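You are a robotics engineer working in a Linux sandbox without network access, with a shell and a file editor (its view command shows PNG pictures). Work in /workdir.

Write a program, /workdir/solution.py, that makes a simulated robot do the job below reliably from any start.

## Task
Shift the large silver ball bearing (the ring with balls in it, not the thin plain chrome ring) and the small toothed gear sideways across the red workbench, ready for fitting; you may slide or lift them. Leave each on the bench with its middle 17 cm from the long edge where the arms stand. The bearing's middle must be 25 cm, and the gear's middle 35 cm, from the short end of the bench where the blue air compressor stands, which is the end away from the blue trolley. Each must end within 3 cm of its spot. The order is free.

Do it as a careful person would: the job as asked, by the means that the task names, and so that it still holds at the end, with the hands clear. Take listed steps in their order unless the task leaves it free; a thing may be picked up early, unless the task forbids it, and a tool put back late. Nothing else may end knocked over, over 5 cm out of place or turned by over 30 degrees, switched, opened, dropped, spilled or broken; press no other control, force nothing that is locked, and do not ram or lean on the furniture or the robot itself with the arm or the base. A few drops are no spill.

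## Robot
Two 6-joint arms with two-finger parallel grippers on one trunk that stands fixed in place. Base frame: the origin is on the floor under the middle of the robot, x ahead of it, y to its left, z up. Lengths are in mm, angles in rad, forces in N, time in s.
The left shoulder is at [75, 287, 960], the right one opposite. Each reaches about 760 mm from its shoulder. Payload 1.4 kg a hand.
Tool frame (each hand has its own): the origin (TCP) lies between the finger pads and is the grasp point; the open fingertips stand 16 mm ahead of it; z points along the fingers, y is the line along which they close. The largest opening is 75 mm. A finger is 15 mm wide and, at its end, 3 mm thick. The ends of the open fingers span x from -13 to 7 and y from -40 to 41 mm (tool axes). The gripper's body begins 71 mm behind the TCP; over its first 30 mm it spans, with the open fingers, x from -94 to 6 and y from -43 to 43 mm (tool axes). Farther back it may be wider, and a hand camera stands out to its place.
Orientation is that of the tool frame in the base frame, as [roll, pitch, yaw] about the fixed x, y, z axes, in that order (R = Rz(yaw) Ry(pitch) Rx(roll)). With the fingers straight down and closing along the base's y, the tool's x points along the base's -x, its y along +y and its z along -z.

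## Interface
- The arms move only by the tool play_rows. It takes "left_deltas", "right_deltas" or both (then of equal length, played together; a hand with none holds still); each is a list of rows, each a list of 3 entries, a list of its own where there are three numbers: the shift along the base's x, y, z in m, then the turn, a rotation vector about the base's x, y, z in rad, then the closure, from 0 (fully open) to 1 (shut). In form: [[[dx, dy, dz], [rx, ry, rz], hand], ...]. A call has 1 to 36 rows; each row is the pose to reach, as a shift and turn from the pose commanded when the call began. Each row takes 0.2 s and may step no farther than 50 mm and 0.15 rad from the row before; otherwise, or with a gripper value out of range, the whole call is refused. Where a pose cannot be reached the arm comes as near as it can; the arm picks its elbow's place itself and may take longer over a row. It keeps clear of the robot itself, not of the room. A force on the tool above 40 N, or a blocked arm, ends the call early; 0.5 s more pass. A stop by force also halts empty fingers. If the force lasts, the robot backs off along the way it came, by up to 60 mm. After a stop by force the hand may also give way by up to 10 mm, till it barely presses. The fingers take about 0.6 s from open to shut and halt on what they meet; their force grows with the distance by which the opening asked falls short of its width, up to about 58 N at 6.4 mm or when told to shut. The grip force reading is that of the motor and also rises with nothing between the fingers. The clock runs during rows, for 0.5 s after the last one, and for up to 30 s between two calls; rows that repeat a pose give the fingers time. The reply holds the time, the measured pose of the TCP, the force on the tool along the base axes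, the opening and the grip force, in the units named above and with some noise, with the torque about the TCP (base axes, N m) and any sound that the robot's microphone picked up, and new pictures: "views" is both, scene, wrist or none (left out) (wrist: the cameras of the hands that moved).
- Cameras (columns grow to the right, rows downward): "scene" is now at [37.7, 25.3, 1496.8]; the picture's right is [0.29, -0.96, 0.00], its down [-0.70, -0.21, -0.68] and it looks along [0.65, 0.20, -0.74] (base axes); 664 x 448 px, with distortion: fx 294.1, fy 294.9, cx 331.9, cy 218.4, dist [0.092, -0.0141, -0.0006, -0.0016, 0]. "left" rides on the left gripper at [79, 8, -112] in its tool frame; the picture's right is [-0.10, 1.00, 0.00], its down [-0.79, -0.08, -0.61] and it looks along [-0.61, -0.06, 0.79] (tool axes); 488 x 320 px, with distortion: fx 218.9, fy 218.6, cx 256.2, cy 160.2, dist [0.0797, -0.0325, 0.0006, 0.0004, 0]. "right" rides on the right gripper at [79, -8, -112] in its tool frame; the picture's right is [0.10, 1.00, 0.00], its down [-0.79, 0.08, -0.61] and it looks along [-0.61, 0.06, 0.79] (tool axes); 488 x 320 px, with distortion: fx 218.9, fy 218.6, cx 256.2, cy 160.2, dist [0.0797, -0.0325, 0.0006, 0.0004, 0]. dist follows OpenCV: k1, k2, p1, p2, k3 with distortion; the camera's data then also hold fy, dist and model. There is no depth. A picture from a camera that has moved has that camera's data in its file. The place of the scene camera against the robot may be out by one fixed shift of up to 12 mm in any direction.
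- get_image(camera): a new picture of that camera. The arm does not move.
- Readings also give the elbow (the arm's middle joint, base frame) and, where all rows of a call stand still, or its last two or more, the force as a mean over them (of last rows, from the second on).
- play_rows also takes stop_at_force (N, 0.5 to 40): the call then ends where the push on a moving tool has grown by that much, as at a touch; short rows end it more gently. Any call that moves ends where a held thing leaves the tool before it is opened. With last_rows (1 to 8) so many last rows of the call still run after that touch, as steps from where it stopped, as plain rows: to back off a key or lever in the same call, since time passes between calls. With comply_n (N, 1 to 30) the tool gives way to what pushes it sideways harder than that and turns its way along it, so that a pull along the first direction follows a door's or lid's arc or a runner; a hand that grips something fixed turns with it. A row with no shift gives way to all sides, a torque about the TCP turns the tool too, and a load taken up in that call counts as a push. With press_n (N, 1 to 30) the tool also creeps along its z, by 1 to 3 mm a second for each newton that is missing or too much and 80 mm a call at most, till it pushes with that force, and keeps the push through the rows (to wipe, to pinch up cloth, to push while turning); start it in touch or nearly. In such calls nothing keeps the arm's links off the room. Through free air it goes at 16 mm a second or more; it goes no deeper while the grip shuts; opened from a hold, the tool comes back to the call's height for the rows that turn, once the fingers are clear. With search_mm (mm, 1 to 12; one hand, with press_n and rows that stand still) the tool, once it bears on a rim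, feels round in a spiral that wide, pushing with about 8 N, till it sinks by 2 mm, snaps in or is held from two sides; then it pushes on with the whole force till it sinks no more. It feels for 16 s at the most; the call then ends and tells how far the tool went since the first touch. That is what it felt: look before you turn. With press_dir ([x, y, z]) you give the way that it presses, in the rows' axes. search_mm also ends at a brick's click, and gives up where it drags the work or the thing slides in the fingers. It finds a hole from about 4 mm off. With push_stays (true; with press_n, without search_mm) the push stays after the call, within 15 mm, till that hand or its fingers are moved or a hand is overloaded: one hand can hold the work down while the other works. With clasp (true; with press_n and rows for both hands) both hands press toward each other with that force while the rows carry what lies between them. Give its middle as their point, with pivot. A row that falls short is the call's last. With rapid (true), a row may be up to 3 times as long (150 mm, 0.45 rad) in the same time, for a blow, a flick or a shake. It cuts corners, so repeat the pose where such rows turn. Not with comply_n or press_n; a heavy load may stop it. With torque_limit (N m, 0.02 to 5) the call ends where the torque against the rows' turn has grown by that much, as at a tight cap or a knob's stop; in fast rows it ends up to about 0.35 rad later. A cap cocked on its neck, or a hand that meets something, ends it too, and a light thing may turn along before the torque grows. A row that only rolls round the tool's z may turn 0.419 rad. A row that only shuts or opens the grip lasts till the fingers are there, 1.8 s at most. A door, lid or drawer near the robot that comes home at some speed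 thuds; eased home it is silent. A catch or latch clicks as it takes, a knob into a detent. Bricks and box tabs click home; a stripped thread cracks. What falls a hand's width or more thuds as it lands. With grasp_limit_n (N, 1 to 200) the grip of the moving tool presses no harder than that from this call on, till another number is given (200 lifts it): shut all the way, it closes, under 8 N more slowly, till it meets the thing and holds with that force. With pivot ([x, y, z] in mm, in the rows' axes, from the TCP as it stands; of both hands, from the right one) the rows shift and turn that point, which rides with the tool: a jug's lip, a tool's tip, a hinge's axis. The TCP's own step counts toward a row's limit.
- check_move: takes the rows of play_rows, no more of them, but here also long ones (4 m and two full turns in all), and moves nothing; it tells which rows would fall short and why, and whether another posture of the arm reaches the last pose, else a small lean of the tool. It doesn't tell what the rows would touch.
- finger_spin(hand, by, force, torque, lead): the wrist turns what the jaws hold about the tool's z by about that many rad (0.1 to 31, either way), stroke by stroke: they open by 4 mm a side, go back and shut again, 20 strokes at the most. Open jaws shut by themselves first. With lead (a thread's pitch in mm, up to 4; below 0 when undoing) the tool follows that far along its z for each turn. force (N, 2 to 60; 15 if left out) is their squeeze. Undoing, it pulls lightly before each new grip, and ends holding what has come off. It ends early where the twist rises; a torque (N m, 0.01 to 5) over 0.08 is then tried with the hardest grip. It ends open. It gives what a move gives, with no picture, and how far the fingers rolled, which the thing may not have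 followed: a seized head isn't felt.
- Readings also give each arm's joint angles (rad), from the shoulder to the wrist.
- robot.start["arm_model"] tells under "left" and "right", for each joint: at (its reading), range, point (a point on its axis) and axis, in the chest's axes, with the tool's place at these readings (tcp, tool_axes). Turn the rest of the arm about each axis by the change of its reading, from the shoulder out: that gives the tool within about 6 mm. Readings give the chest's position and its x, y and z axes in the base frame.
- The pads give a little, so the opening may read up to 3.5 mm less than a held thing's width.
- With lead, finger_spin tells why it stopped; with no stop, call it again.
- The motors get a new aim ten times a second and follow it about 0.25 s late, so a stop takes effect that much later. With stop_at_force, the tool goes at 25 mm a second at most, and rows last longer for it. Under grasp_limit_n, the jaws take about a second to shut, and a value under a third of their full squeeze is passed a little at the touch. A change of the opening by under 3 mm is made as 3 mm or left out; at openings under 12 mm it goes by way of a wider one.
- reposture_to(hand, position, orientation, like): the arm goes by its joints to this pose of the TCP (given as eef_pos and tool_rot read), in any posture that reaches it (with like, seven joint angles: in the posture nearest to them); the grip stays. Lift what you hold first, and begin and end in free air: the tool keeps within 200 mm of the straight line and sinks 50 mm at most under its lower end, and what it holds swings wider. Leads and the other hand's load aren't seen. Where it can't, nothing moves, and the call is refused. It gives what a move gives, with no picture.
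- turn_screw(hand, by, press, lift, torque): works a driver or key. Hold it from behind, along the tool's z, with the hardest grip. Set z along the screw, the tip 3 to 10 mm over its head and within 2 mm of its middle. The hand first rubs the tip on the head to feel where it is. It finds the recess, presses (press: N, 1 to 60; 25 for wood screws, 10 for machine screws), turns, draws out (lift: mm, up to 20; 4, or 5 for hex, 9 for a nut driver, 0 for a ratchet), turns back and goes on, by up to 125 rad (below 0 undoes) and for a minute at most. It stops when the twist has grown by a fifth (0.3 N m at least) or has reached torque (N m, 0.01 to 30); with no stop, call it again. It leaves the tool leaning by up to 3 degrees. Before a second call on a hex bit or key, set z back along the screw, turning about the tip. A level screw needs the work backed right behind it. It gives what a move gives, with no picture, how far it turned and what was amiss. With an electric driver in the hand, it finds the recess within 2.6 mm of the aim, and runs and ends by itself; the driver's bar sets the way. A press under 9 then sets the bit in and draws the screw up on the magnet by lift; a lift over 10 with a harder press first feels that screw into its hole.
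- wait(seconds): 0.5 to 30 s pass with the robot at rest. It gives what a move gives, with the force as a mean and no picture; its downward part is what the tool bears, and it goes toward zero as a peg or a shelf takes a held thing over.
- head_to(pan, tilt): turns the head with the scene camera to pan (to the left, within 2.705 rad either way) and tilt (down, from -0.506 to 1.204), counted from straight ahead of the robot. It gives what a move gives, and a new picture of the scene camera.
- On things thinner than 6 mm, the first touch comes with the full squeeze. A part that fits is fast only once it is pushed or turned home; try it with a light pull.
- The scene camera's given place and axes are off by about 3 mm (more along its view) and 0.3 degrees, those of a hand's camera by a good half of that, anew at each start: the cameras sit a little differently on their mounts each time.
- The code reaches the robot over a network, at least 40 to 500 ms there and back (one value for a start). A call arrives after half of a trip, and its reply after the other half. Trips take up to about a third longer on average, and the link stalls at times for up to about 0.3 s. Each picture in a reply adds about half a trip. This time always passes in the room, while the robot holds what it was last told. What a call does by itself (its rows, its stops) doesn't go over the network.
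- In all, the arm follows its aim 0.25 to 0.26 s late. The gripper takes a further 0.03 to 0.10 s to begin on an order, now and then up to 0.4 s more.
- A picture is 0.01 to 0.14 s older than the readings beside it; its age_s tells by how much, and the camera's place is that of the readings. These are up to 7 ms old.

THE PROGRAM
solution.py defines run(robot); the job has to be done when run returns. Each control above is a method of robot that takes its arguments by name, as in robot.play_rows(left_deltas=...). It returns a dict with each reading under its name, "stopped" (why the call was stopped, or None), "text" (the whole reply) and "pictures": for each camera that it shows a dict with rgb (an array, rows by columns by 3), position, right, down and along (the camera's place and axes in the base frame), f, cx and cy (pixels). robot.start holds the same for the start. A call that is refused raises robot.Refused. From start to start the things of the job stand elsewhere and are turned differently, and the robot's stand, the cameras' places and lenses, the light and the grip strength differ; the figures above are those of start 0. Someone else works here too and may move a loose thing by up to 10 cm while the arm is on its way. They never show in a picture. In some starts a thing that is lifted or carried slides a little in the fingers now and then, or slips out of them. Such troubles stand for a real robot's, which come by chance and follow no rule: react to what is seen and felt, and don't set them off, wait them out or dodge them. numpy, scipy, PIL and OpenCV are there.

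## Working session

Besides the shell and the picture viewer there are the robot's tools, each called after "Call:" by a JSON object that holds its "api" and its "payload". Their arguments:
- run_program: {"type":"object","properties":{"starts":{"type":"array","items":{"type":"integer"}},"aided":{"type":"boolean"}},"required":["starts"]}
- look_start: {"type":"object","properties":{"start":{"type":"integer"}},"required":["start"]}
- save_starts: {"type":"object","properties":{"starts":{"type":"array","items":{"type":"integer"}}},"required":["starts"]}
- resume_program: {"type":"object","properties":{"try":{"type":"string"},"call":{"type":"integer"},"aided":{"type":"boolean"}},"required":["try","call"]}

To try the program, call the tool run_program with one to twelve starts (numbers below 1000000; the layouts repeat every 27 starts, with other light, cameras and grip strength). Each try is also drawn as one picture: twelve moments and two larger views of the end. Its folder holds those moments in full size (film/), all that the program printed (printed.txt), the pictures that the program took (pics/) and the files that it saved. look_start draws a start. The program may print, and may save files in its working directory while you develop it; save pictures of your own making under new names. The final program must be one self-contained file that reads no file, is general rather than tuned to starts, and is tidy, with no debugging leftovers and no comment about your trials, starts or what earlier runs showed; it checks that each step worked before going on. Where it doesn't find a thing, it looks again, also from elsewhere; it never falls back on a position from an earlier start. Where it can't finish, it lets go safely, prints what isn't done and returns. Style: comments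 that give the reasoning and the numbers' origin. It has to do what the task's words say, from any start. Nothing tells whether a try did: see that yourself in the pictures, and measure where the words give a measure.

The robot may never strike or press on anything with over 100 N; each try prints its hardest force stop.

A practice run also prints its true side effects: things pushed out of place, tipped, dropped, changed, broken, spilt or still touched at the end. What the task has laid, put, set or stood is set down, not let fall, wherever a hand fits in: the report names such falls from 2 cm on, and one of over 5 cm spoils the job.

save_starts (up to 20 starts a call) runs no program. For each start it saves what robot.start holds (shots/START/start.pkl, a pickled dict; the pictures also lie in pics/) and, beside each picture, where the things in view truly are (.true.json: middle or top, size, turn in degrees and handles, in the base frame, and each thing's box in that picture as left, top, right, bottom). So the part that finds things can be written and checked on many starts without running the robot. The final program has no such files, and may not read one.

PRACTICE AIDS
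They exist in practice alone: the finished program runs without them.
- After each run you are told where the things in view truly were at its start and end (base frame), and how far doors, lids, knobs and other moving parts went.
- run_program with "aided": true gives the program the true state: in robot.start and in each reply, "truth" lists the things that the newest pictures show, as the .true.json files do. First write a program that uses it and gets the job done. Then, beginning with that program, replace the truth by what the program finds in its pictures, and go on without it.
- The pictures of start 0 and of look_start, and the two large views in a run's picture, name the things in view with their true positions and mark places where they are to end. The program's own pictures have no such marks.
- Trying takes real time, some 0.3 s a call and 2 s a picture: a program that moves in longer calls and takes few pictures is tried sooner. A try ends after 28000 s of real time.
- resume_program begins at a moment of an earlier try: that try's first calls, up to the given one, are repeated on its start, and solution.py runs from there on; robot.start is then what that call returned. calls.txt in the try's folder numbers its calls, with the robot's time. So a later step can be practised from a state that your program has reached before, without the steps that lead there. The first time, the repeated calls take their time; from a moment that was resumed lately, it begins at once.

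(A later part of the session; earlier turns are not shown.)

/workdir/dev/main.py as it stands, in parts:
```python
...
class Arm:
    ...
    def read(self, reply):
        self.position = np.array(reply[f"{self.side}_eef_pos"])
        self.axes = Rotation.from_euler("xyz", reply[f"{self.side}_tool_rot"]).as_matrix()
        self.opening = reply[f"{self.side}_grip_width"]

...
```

Call:
{"api": "run_program", "payload": {"starts": [594000,597700,601400,605100,608800,612500,616200,619900,623600,627300,631000,634700]}}

```text
start 594000: the program ran to its end; ended at 180 s after 76 calls; force stops 0; side effects: none; picture: runs/016_start594000/film.png
truly, at the start (base frame, mm): large ball bearing middle [456.0, -146.0, 857.0], turned 167.0 degrees; red workbench top [655.0, -275.0, 850.0], turned 90.0 degrees; small gearbox gear middle [536.0, -259.0, 857.0], turned -155.0 degrees; air valve middle [562.0, -551.0, 976.0], turned to 0.0 degrees (shut 0.0, open 90.0); degreaser spray trigger middle [620.0, 74.0, 1075.0], turned to -0.0 degrees (shut 0.0, open 20.0); degreaser spray middle [620.0, 110.0, 985.0], turned 90.0 degrees; chrome collar middle [610.0, -30.0, 860.0], turned 90.0 degrees; measuring jug middle [630.0, 260.0, 922.0], turned -70.0 degrees
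truly, at the end (base frame, mm): large ball bearing middle [453.0, 237.0, 857.0], turned -147.0 degrees; red workbench top [655.0, -275.0, 850.0], turned 90.0 degrees; small gearbox gear middle [451.0, 141.0, 857.0], turned -106.0 degrees; air valve middle [562.0, -551.0, 976.0], turned to 0.0 degrees (shut 0.0, open 90.0); lid middle [620.0, 420.0, 1065.0], turned 90.0 degrees; motor oil bottle middle [620.0, 420.0, 961.0], turned 90.0 degrees
truly, parts that move: air valve turns from 0 (shut) to 90 (open) degrees: 0 at the start, 0 to 0 on the way, 0 at the end; degreaser spray trigger turns from 0 (shut) to 20 (open) degrees: -0 at the start, -0 to -0 on the way, -0 at the end
Done: the bearing lies 13 mm from its spot.
Done: the gear lies 10 mm from its spot.

start 597700: the program ran to its end; ended at 144 s after 74 calls; force stops 0; side effects: none; picture: runs/016_start597700/film.png
truly, at the start (base frame, mm): large ball bearing middle [473.0, -352.0, 857.0], turned -29.0 degrees; red workbench top [655.0, -325.0, 850.0], turned 90.0 degrees; small gearbox gear middle [540.0, -180.0, 857.0], turned -95.0 degrees; chrome collar middle [610.0, -80.0, 860.0], turned 90.0 degrees; degreaser spray middle [620.0, 60.0, 985.0], turned 90.0 degrees; degreaser spray trigger middle [620.0, 24.0, 1075.0], turned to -0.0 degrees (shut 0.0, open 20.0); measuring jug middle [630.0, 210.0, 922.0], turned -70.0 degrees; white rag middle [690.0, -219.0, 850.0], its own corners [[751.0, -262.0, 851.0], [727.0, -182.0, 850.0], [648.0, -185.0, 850.0], [630.0, -240.0, 850.0]], 100% lying open
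truly, at the end (base frame, mm): large ball bearing middle [458.0, 195.0, 857.0], turned 37.0 degrees; red workbench top [655.0, -325.0, 850.0], turned 90.0 degrees; small gearbox gear middle [458.0, 94.0, 857.0], turned -61.0 degrees; air valve middle [562.0, -601.0, 976.0], turned to 0.0 degrees (shut 0.0, open 90.0); motor oil bottle middle [620.0, 370.0, 961.0], turned 90.0 degrees; lid middle [620.0, 370.0, 1065.0], turned 90.0 degrees
truly, parts that move: degreaser spray trigger turns from 0 (shut) to 20 (open) degrees: -0 at the start, -0 to -0 on the way, -0 at the end; air valve turns from 0 (shut) to 90 (open) degrees: 0 at the start, 0 to 0 on the way, 0 at the end
Done: the bearing lies 4 mm from its spot.
Done: the gear lies 4 mm from its spot.

start 601400: the program ran to its end; ended at 186 s after 95 calls; force stops 0; side effects: none; picture: runs/016_start601400/film.png
truly, at the start (base frame, mm): large ball bearing middle [422.0, -260.0, 857.0], turned 2.0 degrees; red workbench top [655.0, -275.0, 850.0], turned 90.0 degrees; small gearbox gear middle [463.0, -349.0, 857.0], turned 54.0 degrees; air valve middle [562.0, -551.0, 976.0], turned to 0.0 degrees (shut 0.0, open 90.0); degreaser spray trigger middle [620.0, 74.0, 1075.0], turned to -0.0 degrees (shut 0.0, open 20.0); degreaser spray middle [620.0, 110.0, 985.0], turned 90.0 degrees; chrome collar middle [610.0, -30.0, 860.0], turned 90.0 degrees; measuring jug middle [630.0, 260.0, 922.0], turned -70.0 degrees
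truly, at the end (base frame, mm): large ball bearing middle [456.0, 244.0, 857.0], turned 65.0 degrees; red workbench top [655.0, -275.0, 850.0], turned 90.0 degrees; small gearbox gear middle [450.0, 141.0, 857.0], turned 114.0 degrees; air valve middle [562.0, -551.0, 976.0], turned to 0.0 degrees (shut 0.0, open 90.0); lid middle [620.0, 420.0, 1065.0], turned 90.0 degrees; motor oil bottle middle [620.0, 420.0, 961.0], turned 90.0 degrees
truly, parts that move: air valve turns from 0 (shut) to 90 (open) degrees: 0 at the start, 0 to 0 on the way, 0 at the end; degreaser spray trigger turns from 0 (shut) to 20 (open) degrees: -0 at the start, -0 to -0 on the way, -0 at the end
Done: the bearing lies 6 mm from its spot.
Done: the gear lies 11 mm from its spot.

start 605100: the program ran to its end; ended at 140 s after 73 calls; force stops 0; side effects: none; picture: runs/016_start605100/film.png
truly, at the start (base frame, mm): large ball bearing middle [508.0, -389.0, 857.0], turned -92.0 degrees; red workbench top [755.0, -375.0, 850.0], turned 90.0 degrees; small gearbox gear middle [576.0, -341.0, 857.0], turned 162.0 degrees
truly, at the end (base frame, mm): large ball bearing middle [557.0, 142.0, 857.0], turned -25.0 degrees; red workbench top [755.0, -375.0, 850.0], turned 90.0 degrees; small gearbox gear middle [554.0, 41.0, 857.0], turned -149.0 degrees
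truly, parts that move: air valve turns from 0 (shut) to 90 (open) degrees: 0 at the start, 0 to 0 on the way, 0 at the end; degreaser spray trigger turns from 0 (shut) to 20 (open) degrees: -0 at the start, -0 to -0 on the way, -0 at the end
Done: the bearing lies 8 mm from its spot.
Done: the gear lies 8 mm from its spot.

start 608800: the program ran to its end; ended at 156 s after 77 calls; force stops 0; side effects: none; picture: runs/016_start608800/film.png
truly, at the start (base frame, mm): large ball bearing middle [446.0, -252.0, 857.0], turned -84.0 degrees; red workbench top [655.0, -275.0, 850.0], turned 90.0 degrees; small gearbox gear middle [532.0, -223.0, 857.0], turned -107.0 degrees; air valve middle [562.0, -551.0, 976.0], turned to 0.0 degrees (shut 0.0, open 90.0); degreaser spray middle [620.0, 110.0, 985.0], turned 90.0 degrees; degreaser spray trigger middle [620.0, 73.0, 1075.0], turned to -0.0 degrees (shut 0.0, open 20.0); measuring jug middle [630.0, 260.0, 922.0], turned -70.0 degrees; chrome collar middle [610.0, -30.0, 860.0], turned 90.0 degrees; motor oil bottle middle [620.0, 420.0, 961.0], turned 90.0 degrees
truly, at the end (base frame, mm): large ball bearing middle [454.0, 245.0, 857.0], turned -22.0 degrees; red workbench top [655.0, -275.0, 850.0], turned 90.0 degrees; small gearbox gear middle [457.0, 147.0, 857.0], turned -56.0 degrees; air valve middle [562.0, -551.0, 976.0], turned to 0.0 degrees (shut 0.0, open 90.0); lid middle [620.0, 420.0, 1065.0], turned 90.0 degrees; motor oil bottle middle [620.0, 420.0, 961.0], turned 90.0 degrees
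truly, parts that move: air valve turns from 0 (shut) to 90 (open) degrees: 0 at the start, 0 to 0 on the way, 0 at the end; degreaser spray trigger turns from 0 (shut) to 20 (open) degrees: -0 at the start, -0 to -0 on the way, -0 at the end
Done: the bearing lies 7 mm from its spot.
Done: the gear lies 2 mm from its spot.

start 612500: the program ran to its end; ended at 146 s after 79 calls; force stops 0; side effects: none; picture: runs/016_start612500/film.png
truly, at the start (base frame, mm): large ball bearing middle [453.0, -216.0, 857.0], turned 113.0 degrees; red workbench top [655.0, -275.0, 850.0], turned 90.0 degrees; small gearbox gear middle [479.0, -348.0, 857.0], turned -108.0 degrees; air valve middle [562.0, -551.0, 976.0], turned to 0.0 degrees (shut 0.0, open 90.0); degreaser spray trigger middle [620.0, 73.0, 1075.0], turned to -0.0 degrees (shut 0.0, open 20.0); degreaser spray middle [620.0, 110.0, 985.0], turned 90.0 degrees; chrome collar middle [610.0, -30.0, 860.0], turned 90.0 degrees; measuring jug middle [630.0, 260.0, 922.0], turned -70.0 degrees
truly, at the end (base frame, mm): large ball bearing middle [461.0, 248.0, 857.0], turned 168.0 degrees; red workbench top [655.0, -275.0, 850.0], turned 90.0 degrees; small gearbox gear middle [459.0, 145.0, 857.0], turned -49.0 degrees; air valve middle [562.0, -551.0, 976.0], turned to 0.0 degrees (shut 0.0, open 90.0); lid middle [620.0, 420.0, 1065.0], turned 90.0 degrees; motor oil bottle middle [620.0, 420.0, 961.0], turned 90.0 degrees
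truly, parts that move: air valve turns from 0 (shut) to 90 (open) degrees: 0 at the start, 0 to 0 on the way, 0 at the end; degreaser spray trigger turns from 0 (shut) to 20 (open) degrees: -0 at the start, -0 to -0 on the way, -0 at the end
Done: the bearing lies 1 mm from its spot.
Done: the gear lies 1 mm from its spot.

start 616200: the program ran to its end; ended at 143 s after 75 calls; force stops 0; side effects: none; picture: runs/016_start616200/film.png
truly, at the start (base frame, mm): large ball bearing middle [378.0, -254.0, 857.0], turned -68.0 degrees; small gearbox gear middle [452.0, -341.0, 857.0], turned 178.0 degrees; lid middle [670.0, 320.0, 1065.0], turned 90.0 degrees; motor oil bottle middle [670.0, 320.0, 961.0], turned 90.0 degrees; chrome collar middle [660.0, -130.0, 860.0], turned 90.0 degrees; measuring jug middle [680.0, 160.0, 922.0], turned -70.0 degrees; degreaser spray trigger middle [670.0, -26.0, 1075.0], turned to -0.0 degrees (shut 0.0, open 20.0); degreaser spray middle [670.0, 10.0, 985.0], turned 90.0 degrees
truly, at the end (base frame, mm): large ball bearing middle [505.0, 146.0, 857.0], turned -22.0 degrees; red workbench top [705.0, -375.0, 850.0], turned 90.0 degrees; small gearbox gear middle [506.0, 43.0, 857.0], turned -132.0 degrees; air valve middle [612.0, -651.0, 976.0], turned to 0.0 degrees (shut 0.0, open 90.0)
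truly, parts that move: degreaser spray trigger turns from 0 (shut) to 20 (open) degrees: -0 at the start, -0 to -0 on the way, -0 at the end; air valve turns from 0 (shut) to 90 (open) degrees: 0 at the start, 0 to 0 on the way, 0 at the end
Done: the bearing lies 7 mm from its spot.
Done: the gear lies 8 mm from its spot.

start 619900: the program ran to its end; ended at 150 s after 75 calls; force stops 0; side effects: none; picture: runs/016_start619900/film.png
truly, at the start (base frame, mm): large ball bearing middle [498.0, -341.0, 857.0], turned 147.0 degrees; red workbench top [705.0, -325.0, 850.0], turned 90.0 degrees; small gearbox gear middle [420.0, -328.0, 857.0], turned -159.0 degrees; air valve middle [612.0, -601.0, 976.0], turned to 0.0 degrees (shut 0.0, open 90.0); degreaser spray trigger middle [670.0, 24.0, 1075.0], turned to -0.0 degrees (shut 0.0, open 20.0); degreaser spray middle [670.0, 60.0, 985.0], turned 90.0 degrees; chrome collar middle [660.0, -80.0, 860.0], turned 90.0 degrees
truly, at the end (base frame, mm): large ball bearing middle [509.0, 190.0, 857.0], turned -144.0 degrees; red workbench top [705.0, -325.0, 850.0], turned 90.0 degrees; small gearbox gear middle [507.0, 86.0, 857.0], turned -101.0 degrees; air valve middle [612.0, -601.0, 976.0], turned to 0.0 degrees (shut 0.0, open 90.0)
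truly, parts that move: air valve turns from 0 (shut) to 90 (open) degrees: 0 at the start, 0 to 0 on the way, 0 at the end; degreaser spray trigger turns from 0 (shut) to 20 (open) degrees: -0 at the start, -0 to -0 on the way, -0 at the end
Done: the bearing lies 7 mm from its spot.
Done: the gear lies 9 mm from its spot.

start 623600: the program ran to its end; ended at 150 s after 73 calls; force stops 0; side effects: none; picture: runs/016_start623600/film.png
truly, at the start (base frame, mm): large ball bearing middle [486.0, -265.0, 857.0], turned 12.0 degrees; red workbench top [655.0, -375.0, 850.0], turned 90.0 degrees; small gearbox gear middle [498.0, -359.0, 857.0], turned -69.0 degrees; degreaser spray middle [620.0, 10.0, 985.0], turned 90.0 degrees; degreaser spray trigger middle [620.0, -26.0, 1075.0], turned to -0.0 degrees (shut 0.0, open 20.0); air valve middle [562.0, -651.0, 976.0], turned to 0.0 degrees (shut 0.0, open 90.0); measuring jug middle [630.0, 160.0, 922.0], turned -70.0 degrees; chrome collar middle [610.0, -130.0, 860.0], turned 90.0 degrees; lid middle [620.0, 320.0, 1065.0], turned 90.0 degrees; motor oil bottle middle [620.0, 320.0, 961.0], turned 90.0 degrees
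truly, at the end (base frame, mm): large ball bearing middle [461.0, 144.0, 857.0], turned 62.0 degrees; red workbench top [655.0, -375.0, 850.0], turned 90.0 degrees; small gearbox gear middle [461.0, 44.0, 857.0], turned -19.0 degrees; air valve middle [562.0, -651.0, 976.0], turned to 0.0 degrees (shut 0.0, open 90.0)
truly, parts that move: degreaser spray trigger turns from 0 (shut) to 20 (open) degrees: -0 at the start, -0 to -0 on the way, -0 at the end; air valve turns from 0 (shut) to 90 (open) degrees: 0 at the start, 0 to 0 on the way, 0 at the end
Done: the bearing lies 3 mm from its spot.
Done: the gear lies 2 mm from its spot.

start 627300: the program ran to its end; ended at 157 s after 75 calls; force stops 0; side effects: none; picture: runs/016_start627300/film.png
truly, at the start (base frame, mm): large ball bearing middle [507.0, -145.0, 857.0], turned -115.0 degrees; red workbench top [655.0, -275.0, 850.0], turned 90.0 degrees; small gearbox gear middle [485.0, -275.0, 857.0], turned -90.0 degrees; degreaser spray trigger middle [620.0, 74.0, 1075.0], turned to -0.0 degrees (shut 0.0, open 20.0); degreaser spray middle [620.0, 110.0, 985.0], turned 90.0 degrees; chrome collar middle [610.0, -30.0, 860.0], turned 90.0 degrees; measuring jug middle [630.0, 260.0, 922.0], turned -70.0 degrees
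truly, at the end (base frame, mm): large ball bearing middle [456.0, 249.0, 857.0], turned -66.0 degrees; red workbench top [655.0, -275.0, 850.0], turned 90.0 degrees; small gearbox gear middle [454.0, 149.0, 857.0], turned -38.0 degrees; air valve middle [562.0, -551.0, 976.0], turned to 0.0 degrees (shut 0.0, open 90.0); lid middle [620.0, 420.0, 1065.0], turned 90.0 degrees; motor oil bottle middle [620.0, 420.0, 961.0], turned 90.0 degrees
truly, parts that move: degreaser spray trigger turns from 0 (shut) to 20 (open) degrees: -0 at the start, -0 to -0 on the way, -0 at the end; air valve turns from 0 (shut) to 90 (open) degrees: 0 at the start, 0 to 0 on the way, 0 at the end
Done: the bearing lies 4 mm from its spot.
Done: the gear lies 5 mm from its spot.

start 631000: the program ran to its end; ended at 139 s after 74 calls; force stops 0; side effects: none; picture: runs/016_start631000/film.png
truly, at the start (base frame, mm): large ball bearing middle [447.0, -126.0, 857.0], turned -26.0 degrees; red workbench top [655.0, -275.0, 850.0], turned 90.0 degrees; small gearbox gear middle [447.0, -262.0, 857.0], turned 16.0 degrees; air valve middle [562.0, -551.0, 976.0], turned to 0.0 degrees (shut 0.0, open 90.0); degreaser spray trigger middle [620.0, 74.0, 1075.0], turned to -0.0 degrees (shut 0.0, open 20.0); degreaser spray middle [620.0, 110.0, 985.0], turned 90.0 degrees; chrome collar middle [610.0, -30.0, 860.0], turned 90.0 degrees; measuring jug middle [630.0, 260.0, 922.0], turned -70.0 degrees
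truly, at the end (base frame, mm): large ball bearing middle [457.0, 253.0, 857.0], turned 16.0 degrees; red workbench top [655.0, -275.0, 850.0], turned 90.0 degrees; small gearbox gear middle [458.0, 149.0, 857.0], turned 62.0 degrees; air valve middle [562.0, -551.0, 976.0], turned to 0.0 degrees (shut 0.0, open 90.0); motor oil bottle middle [620.0, 420.0, 961.0], turned 90.0 degrees; lid middle [620.0, 420.0, 1065.0], turned 90.0 degrees
truly, parts that move: air valve turns from 0 (shut) to 90 (open) degrees: 0 at the start, 0 to 0 on the way, 0 at the end; degreaser spray trigger turns from 0 (shut) to 20 (open) degrees: -0 at the start, -0 to -0 on the way, -0 at the end
Done: the bearing lies 3 mm from its spot.
Done: the gear lies 2 mm from its spot.

start 634700: the program ran to its end; ended at 158 s after 72 calls; force stops 0; side effects: none; picture: runs/016_start634700/film.png
truly, at the start (base frame, mm): large ball bearing middle [478.0, -350.0, 857.0], turned -45.0 degrees; red workbench top [755.0, -375.0, 850.0], turned 90.0 degrees; small gearbox gear middle [622.0, -380.0, 857.0], turned -119.0 degrees
truly, at the end (base frame, mm): large ball bearing middle [557.0, 146.0, 857.0], turned 18.0 degrees; red workbench top [755.0, -375.0, 850.0], turned 90.0 degrees; small gearbox gear middle [556.0, 45.0, 857.0], turned -70.0 degrees
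truly, parts that move: air valve turns from 0 (shut) to 90 (open) degrees: 0 at the start, 0 to 0 on the way, 0 at the end; degreaser spray trigger turns from 0 (shut) to 20 (open) degrees: -0 at the start, -0 to -0 on the way, -0 at the end
Done: the bearing lies 4 mm from its spot.
Done: the gear lies 5 mm from its spot.
```

Call:
{"api": "run_program", "payload": {"starts": [638400,642100,645800,649500,653200,656900,660600,664300]}}

```text
start 638400: the program ran to its end; ended at 151 s after 75 calls; force stops 0; side effects: none; picture: runs/017_start638400/film.png
truly, at the start (base frame, mm): large ball bearing middle [432.0, -346.0, 857.0], turned 107.0 degrees; red workbench top [705.0, -375.0, 850.0], turned 90.0 degrees; small gearbox gear middle [555.0, -357.0, 857.0], turned -161.0 degrees; degreaser spray middle [670.0, 10.0, 985.0], turned 90.0 degrees; chrome collar middle [660.0, -130.0, 860.0], turned 90.0 degrees; degreaser spray trigger middle [670.0, -26.0, 1075.0], turned to -0.0 degrees (shut 0.0, open 20.0); measuring jug middle [680.0, 160.0, 922.0], turned -70.0 degrees
truly, at the end (base frame, mm): large ball bearing middle [505.0, 140.0, 857.0], turned 175.0 degrees; red workbench top [705.0, -375.0, 850.0], turned 90.0 degrees; small gearbox gear middle [506.0, 44.0, 857.0], turned -110.0 degrees; air valve middle [612.0, -651.0, 976.0], turned to 0.0 degrees (shut 0.0, open 90.0)
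truly, parts that move: degreaser spray trigger turns from 0 (shut) to 20 (open) degrees: -0 at the start, -0 to -0 on the way, -0 at the end; air valve turns from 0 (shut) to 90 (open) degrees: 0 at the start, 0 to 0 on the way, 0 at the end
Done: the bearing lies 11 mm from its spot.
Done: the gear lies 6 mm from its spot.

start 642100: the program ran to its end; ended at 110 s after 57 calls; force stops 0; side effects: none; picture: runs/017_start642100/film.png
truly, at the start (base frame, mm): large ball bearing middle [350.0, -176.0, 857.0], turned 6.0 degrees; red workbench top [655.0, -325.0, 850.0], turned 90.0 degrees; small gearbox gear middle [448.0, -204.0, 857.0], turned -150.0 degrees; degreaser spray middle [620.0, 60.0, 985.0], turned 90.0 degrees; degreaser spray trigger middle [620.0, 24.0, 1075.0], turned to -0.0 degrees (shut 0.0, open 20.0); measuring jug middle [630.0, 210.0, 922.0], turned -70.0 degrees; chrome collar middle [610.0, -80.0, 860.0], turned 90.0 degrees
truly, at the end (base frame, mm): large ball bearing middle [456.0, 189.0, 857.0], turned 50.0 degrees; red workbench top [655.0, -325.0, 850.0], turned 90.0 degrees; small gearbox gear middle [454.0, 94.0, 857.0], turned -117.0 degrees; air valve middle [562.0, -601.0, 976.0], turned to 0.0 degrees (shut 0.0, open 90.0); lid middle [620.0, 370.0, 1065.0], turned 90.0 degrees; motor oil bottle middle [620.0, 370.0, 961.0], turned 90.0 degrees
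truly, parts that move: degreaser spray trigger turns from 0 (shut) to 20 (open) degrees: -0 at the start, -0 to -0 on the way, -0 at the end; air valve turns from 0 (shut) to 90 (open) degrees: 0 at the start, 0 to 0 on the way, 0 at the end
Done: the bearing lies 10 mm from its spot.
Done: the gear lies 6 mm from its spot.

start 645800: the program ran to its end; ended at 144 s after 78 calls; force stops 0; side effects: none; picture: runs/017_start645800/film.png
truly, at the start (base frame, mm): large ball bearing middle [426.0, -232.0, 857.0], turned -51.0 degrees; red workbench top [705.0, -325.0, 850.0], turned 90.0 degrees; small gearbox gear middle [503.0, -347.0, 857.0], turned -19.0 degrees; air valve middle [612.0, -601.0, 976.0], turned to 0.0 degrees (shut 0.0, open 90.0); degreaser spray trigger middle [670.0, 24.0, 1075.0], turned to -0.0 degrees (shut 0.0, open 20.0); degreaser spray middle [670.0, 60.0, 985.0], turned 90.0 degrees
truly, at the end (base frame, mm): large ball bearing middle [513.0, 194.0, 857.0], turned -1.0 degrees; red workbench top [705.0, -325.0, 850.0], turned 90.0 degrees; small gearbox gear middle [511.0, 94.0, 857.0], turned 38.0 degrees; air valve middle [612.0, -601.0, 976.0], turned to 0.0 degrees (shut 0.0, open 90.0)
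truly, parts that move: air valve turns from 0 (shut) to 90 (open) degrees: 0 at the start, 0 to 0 on the way, 0 at the end; degreaser spray trigger turns from 0 (shut) to 20 (open) degrees: -0 at the start, -0 to -0 on the way, -0 at the end
Done: the bearing lies 3 mm from its spot.
Done: the gear lies 1 mm from its spot.

start 649500: the program ran to its end; ended at 120 s after 61 calls; force stops 0; side effects: none; picture: runs/017_start649500/film.png
truly, at the start (base frame, mm): large ball bearing middle [420.0, -399.0, 857.0], turned -1.0 degrees; small gearbox gear middle [456.0, -247.0, 857.0], turned 176.0 degrees; lid middle [620.0, 320.0, 1065.0], turned 90.0 degrees; motor oil bottle middle [620.0, 320.0, 961.0], turned 90.0 degrees; measuring jug middle [630.0, 160.0, 922.0], turned -70.0 degrees; chrome collar middle [610.0, -130.0, 860.0], turned 90.0 degrees; degreaser spray trigger middle [620.0, -26.0, 1075.0], turned to -0.0 degrees (shut 0.0, open 20.0); degreaser spray middle [620.0, 10.0, 985.0], turned 90.0 degrees
truly, at the end (base frame, mm): large ball bearing middle [455.0, 144.0, 857.0], turned 74.0 degrees; red workbench top [655.0, -375.0, 850.0], turned 90.0 degrees; small gearbox gear middle [463.0, 34.0, 857.0], turned -151.0 degrees; air valve middle [562.0, -651.0, 976.0], turned to 0.0 degrees (shut 0.0, open 90.0)
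truly, parts that move: degreaser spray trigger turns from 0 (shut) to 20 (open) degrees: -0 at the start, -0 to -0 on the way, -0 at the end; air valve turns from 0 (shut) to 90 (open) degrees: 0 at the start, 0 to 0 on the way, 0 at the end
Done: the bearing lies 7 mm from its spot.
Done: the gear lies 15 mm from its spot.

start 653200: the program ran to its end; ended at 115 s after 60 calls; force stops 0; side effects: none; picture: runs/017_start653200/film.png
truly, at the start (base frame, mm): large ball bearing middle [313.0, -193.0, 857.0], turned 128.0 degrees; small gearbox gear middle [473.0, -246.0, 857.0], turned 77.0 degrees; degreaser spray trigger middle [620.0, 73.0, 1075.0], turned to -0.0 degrees (shut 0.0, open 20.0); degreaser spray middle [620.0, 110.0, 985.0], turned 90.0 degrees; chrome collar middle [610.0, -30.0, 860.0], turned 90.0 degrees; measuring jug middle [630.0, 260.0, 922.0], turned -70.0 degrees
truly, at the end (base frame, mm): large ball bearing middle [469.0, 242.0, 857.0], turned -178.0 degrees; red workbench top [655.0, -275.0, 850.0], turned 90.0 degrees; small gearbox gear middle [462.0, 142.0, 857.0], turned 124.0 degrees; air valve middle [562.0, -551.0, 976.0], turned to 0.0 degrees (shut 0.0, open 90.0); lid middle [620.0, 420.0, 1065.0], turned 90.0 degrees; motor oil bottle middle [620.0, 420.0, 961.0], turned 90.0 degrees
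truly, parts that move: degreaser spray trigger turns from 0 (shut) to 20 (open) degrees: -0 at the start, -0 to -0 on the way, -0 at the end; air valve turns from 0 (shut) to 90 (open) degrees: 0 at the start, 0 to 0 on the way, 0 at the end
Done: the bearing lies 7 mm from its spot.
Done: the gear lies 1 mm from its spot.

start 656900: the program ran to its end; ended at 168 s after 74 calls; force stops 0; side effects: none; picture: runs/017_start656900/film.png
truly, at the start (base frame, mm): large ball bearing middle [526.0, -198.0, 857.0], turned -8.0 degrees; red workbench top [705.0, -325.0, 850.0], turned 90.0 degrees; small gearbox gear middle [454.0, -284.0, 857.0], turned 91.0 degrees; air valve middle [612.0, -601.0, 976.0], turned to 0.0 degrees (shut 0.0, open 90.0); degreaser spray middle [670.0, 60.0, 985.0], turned 90.0 degrees; degreaser spray trigger middle [670.0, 24.0, 1075.0], turned to -0.0 degrees (shut 0.0, open 20.0); measuring jug middle [680.0, 210.0, 922.0], turned -70.0 degrees
truly, at the end (base frame, mm): large ball bearing middle [502.0, 192.0, 857.0], turned 42.0 degrees; red workbench top [705.0, -325.0, 850.0], turned 90.0 degrees; small gearbox gear middle [504.0, 93.0, 857.0], turned 137.0 degrees; air valve middle [612.0, -601.0, 976.0], turned to 0.0 degrees (shut 0.0, open 90.0)
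truly, parts that move: air valve turns from 0 (shut) to 90 (open) degrees: 0 at the start, 0 to 0 on the way, 0 at the end; degreaser spray trigger turns from 0 (shut) to 20 (open) degrees: -0 at the start, -0 to -0 on the way, -0 at the end
Done: the bearing lies 11 mm from its spot.
Done: the gear lies 7 mm from its spot.

start 660600: the program ran to its end; ended at 144 s after 73 calls; force stops 0; side effects: none; picture: runs/017_start660600/film.png
truly, at the start (base frame, mm): large ball bearing middle [472.0, -149.0, 857.0], turned -79.0 degrees; red workbench top [655.0, -275.0, 850.0], turned 90.0 degrees; small gearbox gear middle [395.0, -150.0, 857.0], turned 114.0 degrees; air valve middle [562.0, -551.0, 976.0], turned to 0.0 degrees (shut 0.0, open 90.0); degreaser spray middle [620.0, 110.0, 985.0], turned 90.0 degrees; degreaser spray trigger middle [620.0, 73.0, 1075.0], turned to -0.0 degrees (shut 0.0, open 20.0); measuring jug middle [630.0, 260.0, 922.0], turned -70.0 degrees; chrome collar middle [610.0, -30.0, 860.0], turned 90.0 degrees; lid middle [620.0, 420.0, 1065.0], turned 90.0 degrees; motor oil bottle middle [620.0, 420.0, 961.0], turned 90.0 degrees
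truly, at the end (base frame, mm): large ball bearing middle [454.0, 248.0, 857.0], turned -32.0 degrees; red workbench top [655.0, -275.0, 850.0], turned 90.0 degrees; small gearbox gear middle [456.0, 145.0, 857.0], turned 149.0 degrees; air valve middle [562.0, -551.0, 976.0], turned to 0.0 degrees (shut 0.0, open 90.0); motor oil bottle middle [620.0, 420.0, 961.0], turned 90.0 degrees; lid middle [620.0, 420.0, 1065.0], turned 90.0 degrees
truly, parts that move: air valve turns from 0 (shut) to 90 (open) degrees: 0 at the start, 0 to 0 on the way, 0 at the end; degreaser spray trigger turns from 0 (shut) to 20 (open) degrees: -0 at the start, -0 to -0 on the way, -0 at the end
Done: the bearing lies 6 mm from its spot.
Done: the gear lies 5 mm from its spot.

start 664300: the program ran to its end; ended at 147 s after 73 calls; force stops 0; side effects: none; picture: runs/017_start664300/film.png
truly, at the start (base frame, mm): large ball bearing middle [364.0, -190.0, 857.0], turned 100.0 degrees; red workbench top [705.0, -325.0, 850.0], turned 90.0 degrees; small gearbox gear middle [468.0, -290.0, 857.0], turned 18.0 degrees; chrome collar middle [660.0, -80.0, 860.0], turned 90.0 degrees; degreaser spray trigger middle [670.0, 24.0, 1075.0], turned to -0.0 degrees (shut 0.0, open 20.0); degreaser spray middle [670.0, 60.0, 985.0], turned 90.0 degrees; measuring jug middle [680.0, 210.0, 922.0], turned -70.0 degrees
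truly, at the end (base frame, mm): large ball bearing middle [503.0, 192.0, 857.0], turned 140.0 degrees; red workbench top [705.0, -325.0, 850.0], turned 90.0 degrees; small gearbox gear middle [502.0, 93.0, 857.0], turned 66.0 degrees; air valve middle [612.0, -601.0, 976.0], turned to 0.0 degrees (shut 0.0, open 90.0)
truly, parts that move: degreaser spray trigger turns from 0 (shut) to 20 (open) degrees: -0 at the start, -0 to -0 on the way, -0 at the end; air valve turns from 0 (shut) to 90 (open) degrees: 0 at the start, 0 to 0 on the way, 0 at the end
Done: the bearing lies 10 mm from its spot.
Done: the gear lies 9 mm from its spot.
```

Call:
{"api": "run_program", "payload": {"starts": [668000,671700,675400,679100,682800,686500,690200]}}

```text
start 668000: the program ran to its end; ended at 160 s after 76 calls; force stops 0; side effects: none; picture: runs/018_start668000/film.png
truly, at the start (base frame, mm): large ball bearing middle [330.0, -222.0, 857.0], turned 122.0 degrees; red workbench top [655.0, -275.0, 850.0], turned 90.0 degrees; small gearbox gear middle [528.0, -207.0, 857.0], turned 63.0 degrees; degreaser spray middle [620.0, 110.0, 985.0], turned 90.0 degrees; degreaser spray trigger middle [620.0, 73.0, 1075.0], turned to -0.0 degrees (shut 0.0, open 20.0); measuring jug middle [630.0, 260.0, 922.0], turned -70.0 degrees; chrome collar middle [610.0, -30.0, 860.0], turned 90.0 degrees; lid middle [620.0, 420.0, 1065.0], turned 90.0 degrees; motor oil bottle middle [620.0, 420.0, 961.0], turned 90.0 degrees
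truly, at the end (base frame, mm): large ball bearing middle [460.0, 242.0, 857.0], turned -175.0 degrees; red workbench top [655.0, -275.0, 850.0], turned 90.0 degrees; small gearbox gear middle [462.0, 145.0, 857.0], turned 106.0 degrees; air valve middle [562.0, -551.0, 976.0], turned to 0.0 degrees (shut 0.0, open 90.0); lid middle [620.0, 420.0, 1065.0], turned 90.0 degrees; motor oil bottle middle [620.0, 420.0, 961.0], turned 90.0 degrees
truly, parts that move: degreaser spray trigger turns from 0 (shut) to 20 (open) degrees: -0 at the start, -0 to -0 on the way, -0 at the end; air valve turns from 0 (shut) to 90 (open) degrees: 0 at the start, 0 to 0 on the way, 0 at the end
Done: the bearing lies 5 mm from its spot.
Done: the gear lies 3 mm from its spot.

start 671700: the program ran to its end; ended at 119 s after 59 calls; force stops 0; side effects: none; picture: runs/018_start671700/film.png
truly, at the start (base frame, mm): large ball bearing middle [321.0, -148.0, 857.0], turned -37.0 degrees; red workbench top [655.0, -275.0, 850.0], turned 90.0 degrees; small gearbox gear middle [366.0, -256.0, 857.0], turned 43.0 degrees; degreaser spray middle [620.0, 110.0, 985.0], turned 90.0 degrees; degreaser spray trigger middle [620.0, 74.0, 1075.0], turned to -0.0 degrees (shut 0.0, open 20.0); measuring jug middle [630.0, 260.0, 922.0], turned -70.0 degrees; chrome collar middle [610.0, -30.0, 860.0], turned 90.0 degrees; lid middle [620.0, 420.0, 1065.0], turned 90.0 degrees; motor oil bottle middle [620.0, 420.0, 961.0], turned 90.0 degrees
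truly, at the end (base frame, mm): large ball bearing middle [452.0, 239.0, 857.0], turned 16.0 degrees; red workbench top [655.0, -275.0, 850.0], turned 90.0 degrees; small gearbox gear middle [453.0, 140.0, 857.0], turned 95.0 degrees; air valve middle [562.0, -551.0, 976.0], turned to 0.0 degrees (shut 0.0, open 90.0); motor oil bottle middle [620.0, 420.0, 961.0], turned 90.0 degrees; lid middle [620.0, 420.0, 1065.0], turned 90.0 degrees
truly, parts that move: degreaser spray trigger turns from 0 (shut) to 20 (open) degrees: -0 at the start, -0 to -0 on the way, -0 at the end; air valve turns from 0 (shut) to 90 (open) degrees: 0 at the start, 0 to 0 on the way, 0 at the end
Done: the bearing lies 13 mm from its spot.
Done: the gear lies 11 mm from its spot.

start 675400: the program ran to its end; ended at 155 s after 76 calls; force stops 0; side effects: none; picture: runs/018_start675400/film.png
truly, at the start (base frame, mm): large ball bearing middle [435.0, -193.0, 857.0], turned 123.0 degrees; red workbench top [655.0, -275.0, 850.0], turned 90.0 degrees; small gearbox gear middle [492.0, -263.0, 857.0], turned 92.0 degrees; air valve middle [562.0, -551.0, 976.0], turned to 0.0 degrees (shut 0.0, open 90.0); degreaser spray trigger middle [620.0, 74.0, 1075.0], turned to -0.0 degrees (shut 0.0, open 20.0); degreaser spray middle [620.0, 110.0, 985.0], turned 90.0 degrees; chrome collar middle [610.0, -30.0, 860.0], turned 90.0 degrees; measuring jug middle [630.0, 260.0, 922.0], turned -70.0 degrees
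truly, at the end (base frame, mm): large ball bearing middle [452.0, 240.0, 857.0], turned 178.0 degrees; red workbench top [655.0, -275.0, 850.0], turned 90.0 degrees; small gearbox gear middle [454.0, 141.0, 857.0], turned 141.0 degrees; air valve middle [562.0, -551.0, 976.0], turned to 0.0 degrees (shut 0.0, open 90.0); lid middle [620.0, 420.0, 1065.0], turned 90.0 degrees; motor oil bottle middle [620.0, 420.0, 961.0], turned 90.0 degrees
truly, parts that move: air valve turns from 0 (shut) to 90 (open) degrees: 0 at the start, 0 to 0 on the way, 0 at the end; degreaser spray trigger turns from 0 (shut) to 20 (open) degrees: -0 at the start, -0 to -0 on the way, -0 at the end
Done: the bearing lies 10 mm from its spot.
Done: the gear lies 7 mm from its spot.

start 679100: the program ran to its end; ended at 170 s after 93 calls; force stops 0; side effects: none; picture: runs/018_start679100/film.png
truly, at the start (base frame, mm): large ball bearing middle [546.0, -181.0, 857.0], turned -27.0 degrees; red workbench top [705.0, -325.0, 850.0], turned 90.0 degrees; small gearbox gear middle [478.0, -371.0, 857.0], turned 147.0 degrees; degreaser spray trigger middle [670.0, 24.0, 1075.0], turned to -0.0 degrees (shut 0.0, open 20.0); degreaser spray middle [670.0, 60.0, 985.0], turned 90.0 degrees; chrome collar middle [660.0, -80.0, 860.0], turned 90.0 degrees; measuring jug middle [680.0, 210.0, 922.0], turned -70.0 degrees
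truly, at the end (base frame, mm): large ball bearing middle [511.0, 192.0, 857.0], turned 21.0 degrees; red workbench top [705.0, -325.0, 850.0], turned 90.0 degrees; small gearbox gear middle [509.0, 81.0, 857.0], turned -155.0 degrees; air valve middle [612.0, -601.0, 976.0], turned to 0.0 degrees (shut 0.0, open 90.0)
truly, parts that move: degreaser spray trigger turns from 0 (shut) to 20 (open) degrees: -0 at the start, -0 to -0 on the way, -0 at the end; air valve turns from 0 (shut) to 90 (open) degrees: 0 at the start, 0 to 0 on the way, 0 at the end
Done: the bearing lies 4 mm from its spot.
Done: the gear lies 12 mm from its spot.

start 682800: the program ran to its end; ended at 140 s after 71 calls; force stops 0; side effects: none; picture: runs/018_start682800/film.png
truly, at the start (base frame, mm): large ball bearing middle [481.0, -189.0, 857.0], turned -5.0 degrees; red workbench top [705.0, -325.0, 850.0], turned 90.0 degrees; small gearbox gear middle [568.0, -171.0, 857.0], turned 166.0 degrees; air valve middle [612.0, -601.0, 976.0], turned to 0.0 degrees (shut 0.0, open 90.0); degreaser spray middle [670.0, 60.0, 985.0], turned 90.0 degrees; degreaser spray trigger middle [670.0, 24.0, 1075.0], turned to -0.0 degrees (shut 0.0, open 20.0); measuring jug middle [680.0, 210.0, 922.0], turned -70.0 degrees; motor oil bottle middle [670.0, 370.0, 961.0], turned 90.0 degrees
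truly, at the end (base frame, mm): large ball bearing middle [505.0, 197.0, 857.0], turned 49.0 degrees; red workbench top [705.0, -325.0, 850.0], turned 90.0 degrees; small gearbox gear middle [506.0, 99.0, 857.0], turned -161.0 degrees; air valve middle [612.0, -601.0, 976.0], turned to 0.0 degrees (shut 0.0, open 90.0)
truly, parts that move: air valve turns from 0 (shut) to 90 (open) degrees: 0 at the start, 0 to 0 on the way, 0 at the end; degreaser spray trigger turns from 0 (shut) to 20 (open) degrees: -0 at the start, -0 to -0 on the way, -0 at the end
Done: the bearing lies 6 mm from its spot.
Done: the gear lies 2 mm from its spot.

start 686500: the program ran to its end; ended at 154 s after 74 calls; force stops 0; side effects: none; picture: runs/018_start686500/film.png
truly, at the start (base frame, mm): large ball bearing middle [389.0, -200.0, 857.0], turned 108.0 degrees; red workbench top [655.0, -275.0, 850.0], turned 90.0 degrees; small gearbox gear middle [491.0, -280.0, 857.0], turned -92.0 degrees; degreaser spray middle [620.0, 110.0, 985.0], turned 90.0 degrees; degreaser spray trigger middle [620.0, 74.0, 1075.0], turned to -0.0 degrees (shut 0.0, open 20.0); measuring jug middle [630.0, 260.0, 922.0], turned -70.0 degrees; chrome collar middle [610.0, -30.0, 860.0], turned 90.0 degrees; white rag middle [690.0, -169.0, 850.0], its own corners [[751.0, -212.0, 851.0], [727.0, -132.0, 850.0], [648.0, -135.0, 850.0], [630.0, -190.0, 850.0]], 100% lying open; lid middle [620.0, 420.0, 1065.0], turned 90.0 degrees; motor oil bottle middle [620.0, 420.0, 961.0], turned 90.0 degrees
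truly, at the end (base frame, mm): large ball bearing middle [466.0, 253.0, 857.0], turned 164.0 degrees; red workbench top [655.0, -275.0, 850.0], turned 90.0 degrees; small gearbox gear middle [461.0, 144.0, 857.0], turned -40.0 degrees; air valve middle [562.0, -551.0, 976.0], turned to 0.0 degrees (shut 0.0, open 90.0); lid middle [620.0, 420.0, 1065.0], turned 90.0 degrees; motor oil bottle middle [620.0, 420.0, 961.0], turned 90.0 degrees
truly, parts that move: degreaser spray trigger turns from 0 (shut) to 20 (open) degrees: -0 at the start, -0 to -0 on the way, -0 at the end; air valve turns from 0 (shut) to 90 (open) degrees: 0 at the start, 0 to 0 on the way, 0 at the end
Done: the bearing lies 8 mm from its spot.
Done: the gear lies 0 mm from its spot.

start 690200: the program ran to its end; ended at 156 s after 75 calls; force stops 0; side effects: none; picture: runs/018_start690200/film.png
truly, at the start (base frame, mm): large ball bearing middle [459.0, -121.0, 857.0], turned 162.0 degrees; red workbench top [655.0, -275.0, 850.0], turned 90.0 degrees; small gearbox gear middle [531.0, -255.0, 857.0], turned -13.0 degrees; air valve middle [562.0, -551.0, 976.0], turned to 0.0 degrees (shut 0.0, open 90.0); degreaser spray trigger middle [620.0, 73.0, 1075.0], turned to -0.0 degrees (shut 0.0, open 20.0); degreaser spray middle [620.0, 110.0, 985.0], turned 90.0 degrees; chrome collar middle [610.0, -30.0, 860.0], turned 90.0 degrees; measuring jug middle [630.0, 260.0, 922.0], turned -70.0 degrees
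truly, at the end (base frame, mm): large ball bearing middle [457.0, 240.0, 857.0], turned -155.0 degrees; red workbench top [655.0, -275.0, 850.0], turned 90.0 degrees; small gearbox gear middle [454.0, 144.0, 857.0], turned 36.0 degrees; air valve middle [562.0, -551.0, 976.0], turned to 0.0 degrees (shut 0.0, open 90.0); lid middle [620.0, 420.0, 1065.0], turned 90.0 degrees; motor oil bottle middle [620.0, 420.0, 961.0], turned 90.0 degrees
truly, parts that move: air valve turns from 0 (shut) to 90 (open) degrees: 0 at the start, 0 to 0 on the way, 0 at the end; degreaser spray trigger turns from 0 (shut) to 20 (open) degrees: -0 at the start, -0 to -0 on the way, -0 at the end
Done: the bearing lies 10 mm from its spot.
Done: the gear lies 6 mm from its spot.
```

```bash
cd /workdir && cmp solution.py runs/018_start690200/solution.py && cmp solution.py runs/015_start731113/solution.py && echo "same file as tested"; grep -n -i "open(\|pickle\|truth\|debug\|trial\|FAULT\|_NOTES" solution.py | grep -v default=; grep -h -v "^Done" runs/01[5-8]_*/printed.txt | sort | uniq -c; ls -d runs/01[5-8]_* | wc -l
```

```text
same file as tested
28
```

View /workdir/runs/018_start679100/film.png

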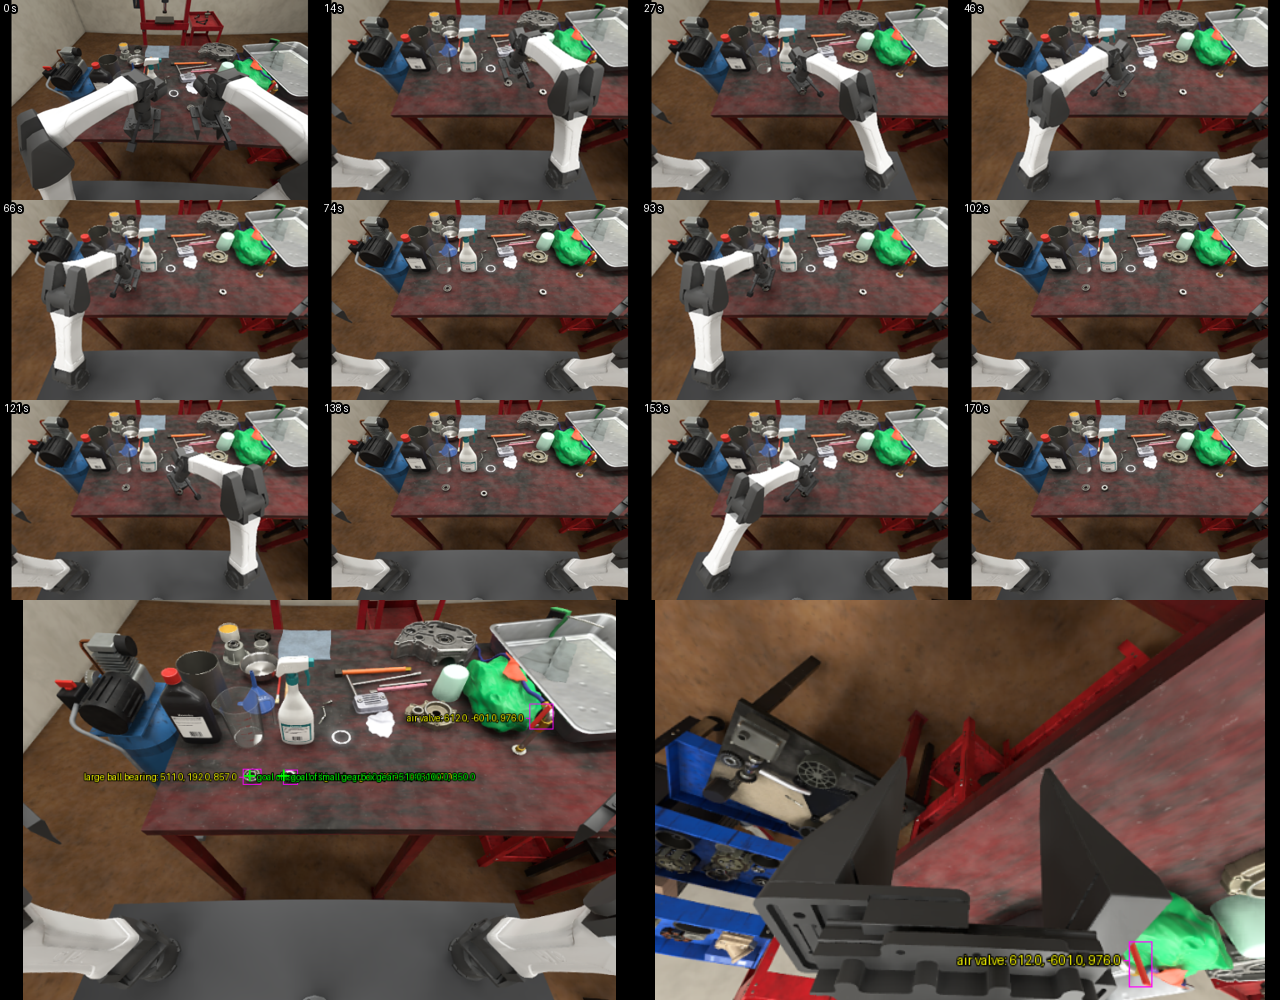

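```bash
cd /workdir && cmp solution.py dev/main.py && echo "same as dev/main.py" ; python3 -c "import ast;ast.parse(open('solution.py').read());print('parses')"; wc -l solution.py; md5sum solution.py; ls -d runs/01[5-8]* | wc -l; find runs/01[5-8]* -name 'solution.py' -exec md5sum {} \; | awk '{print $1}' | sort | uniq -c; grep -nE "open\(|pickle|imwrite|truth|np\.load|np\.save" solution.py
```

```text
same as dev/main.py
parses
681 solution.py
67f802e769be972d824945205d34c897  solution.py
28
     28 67f802e769be972d824945205d34c897
```

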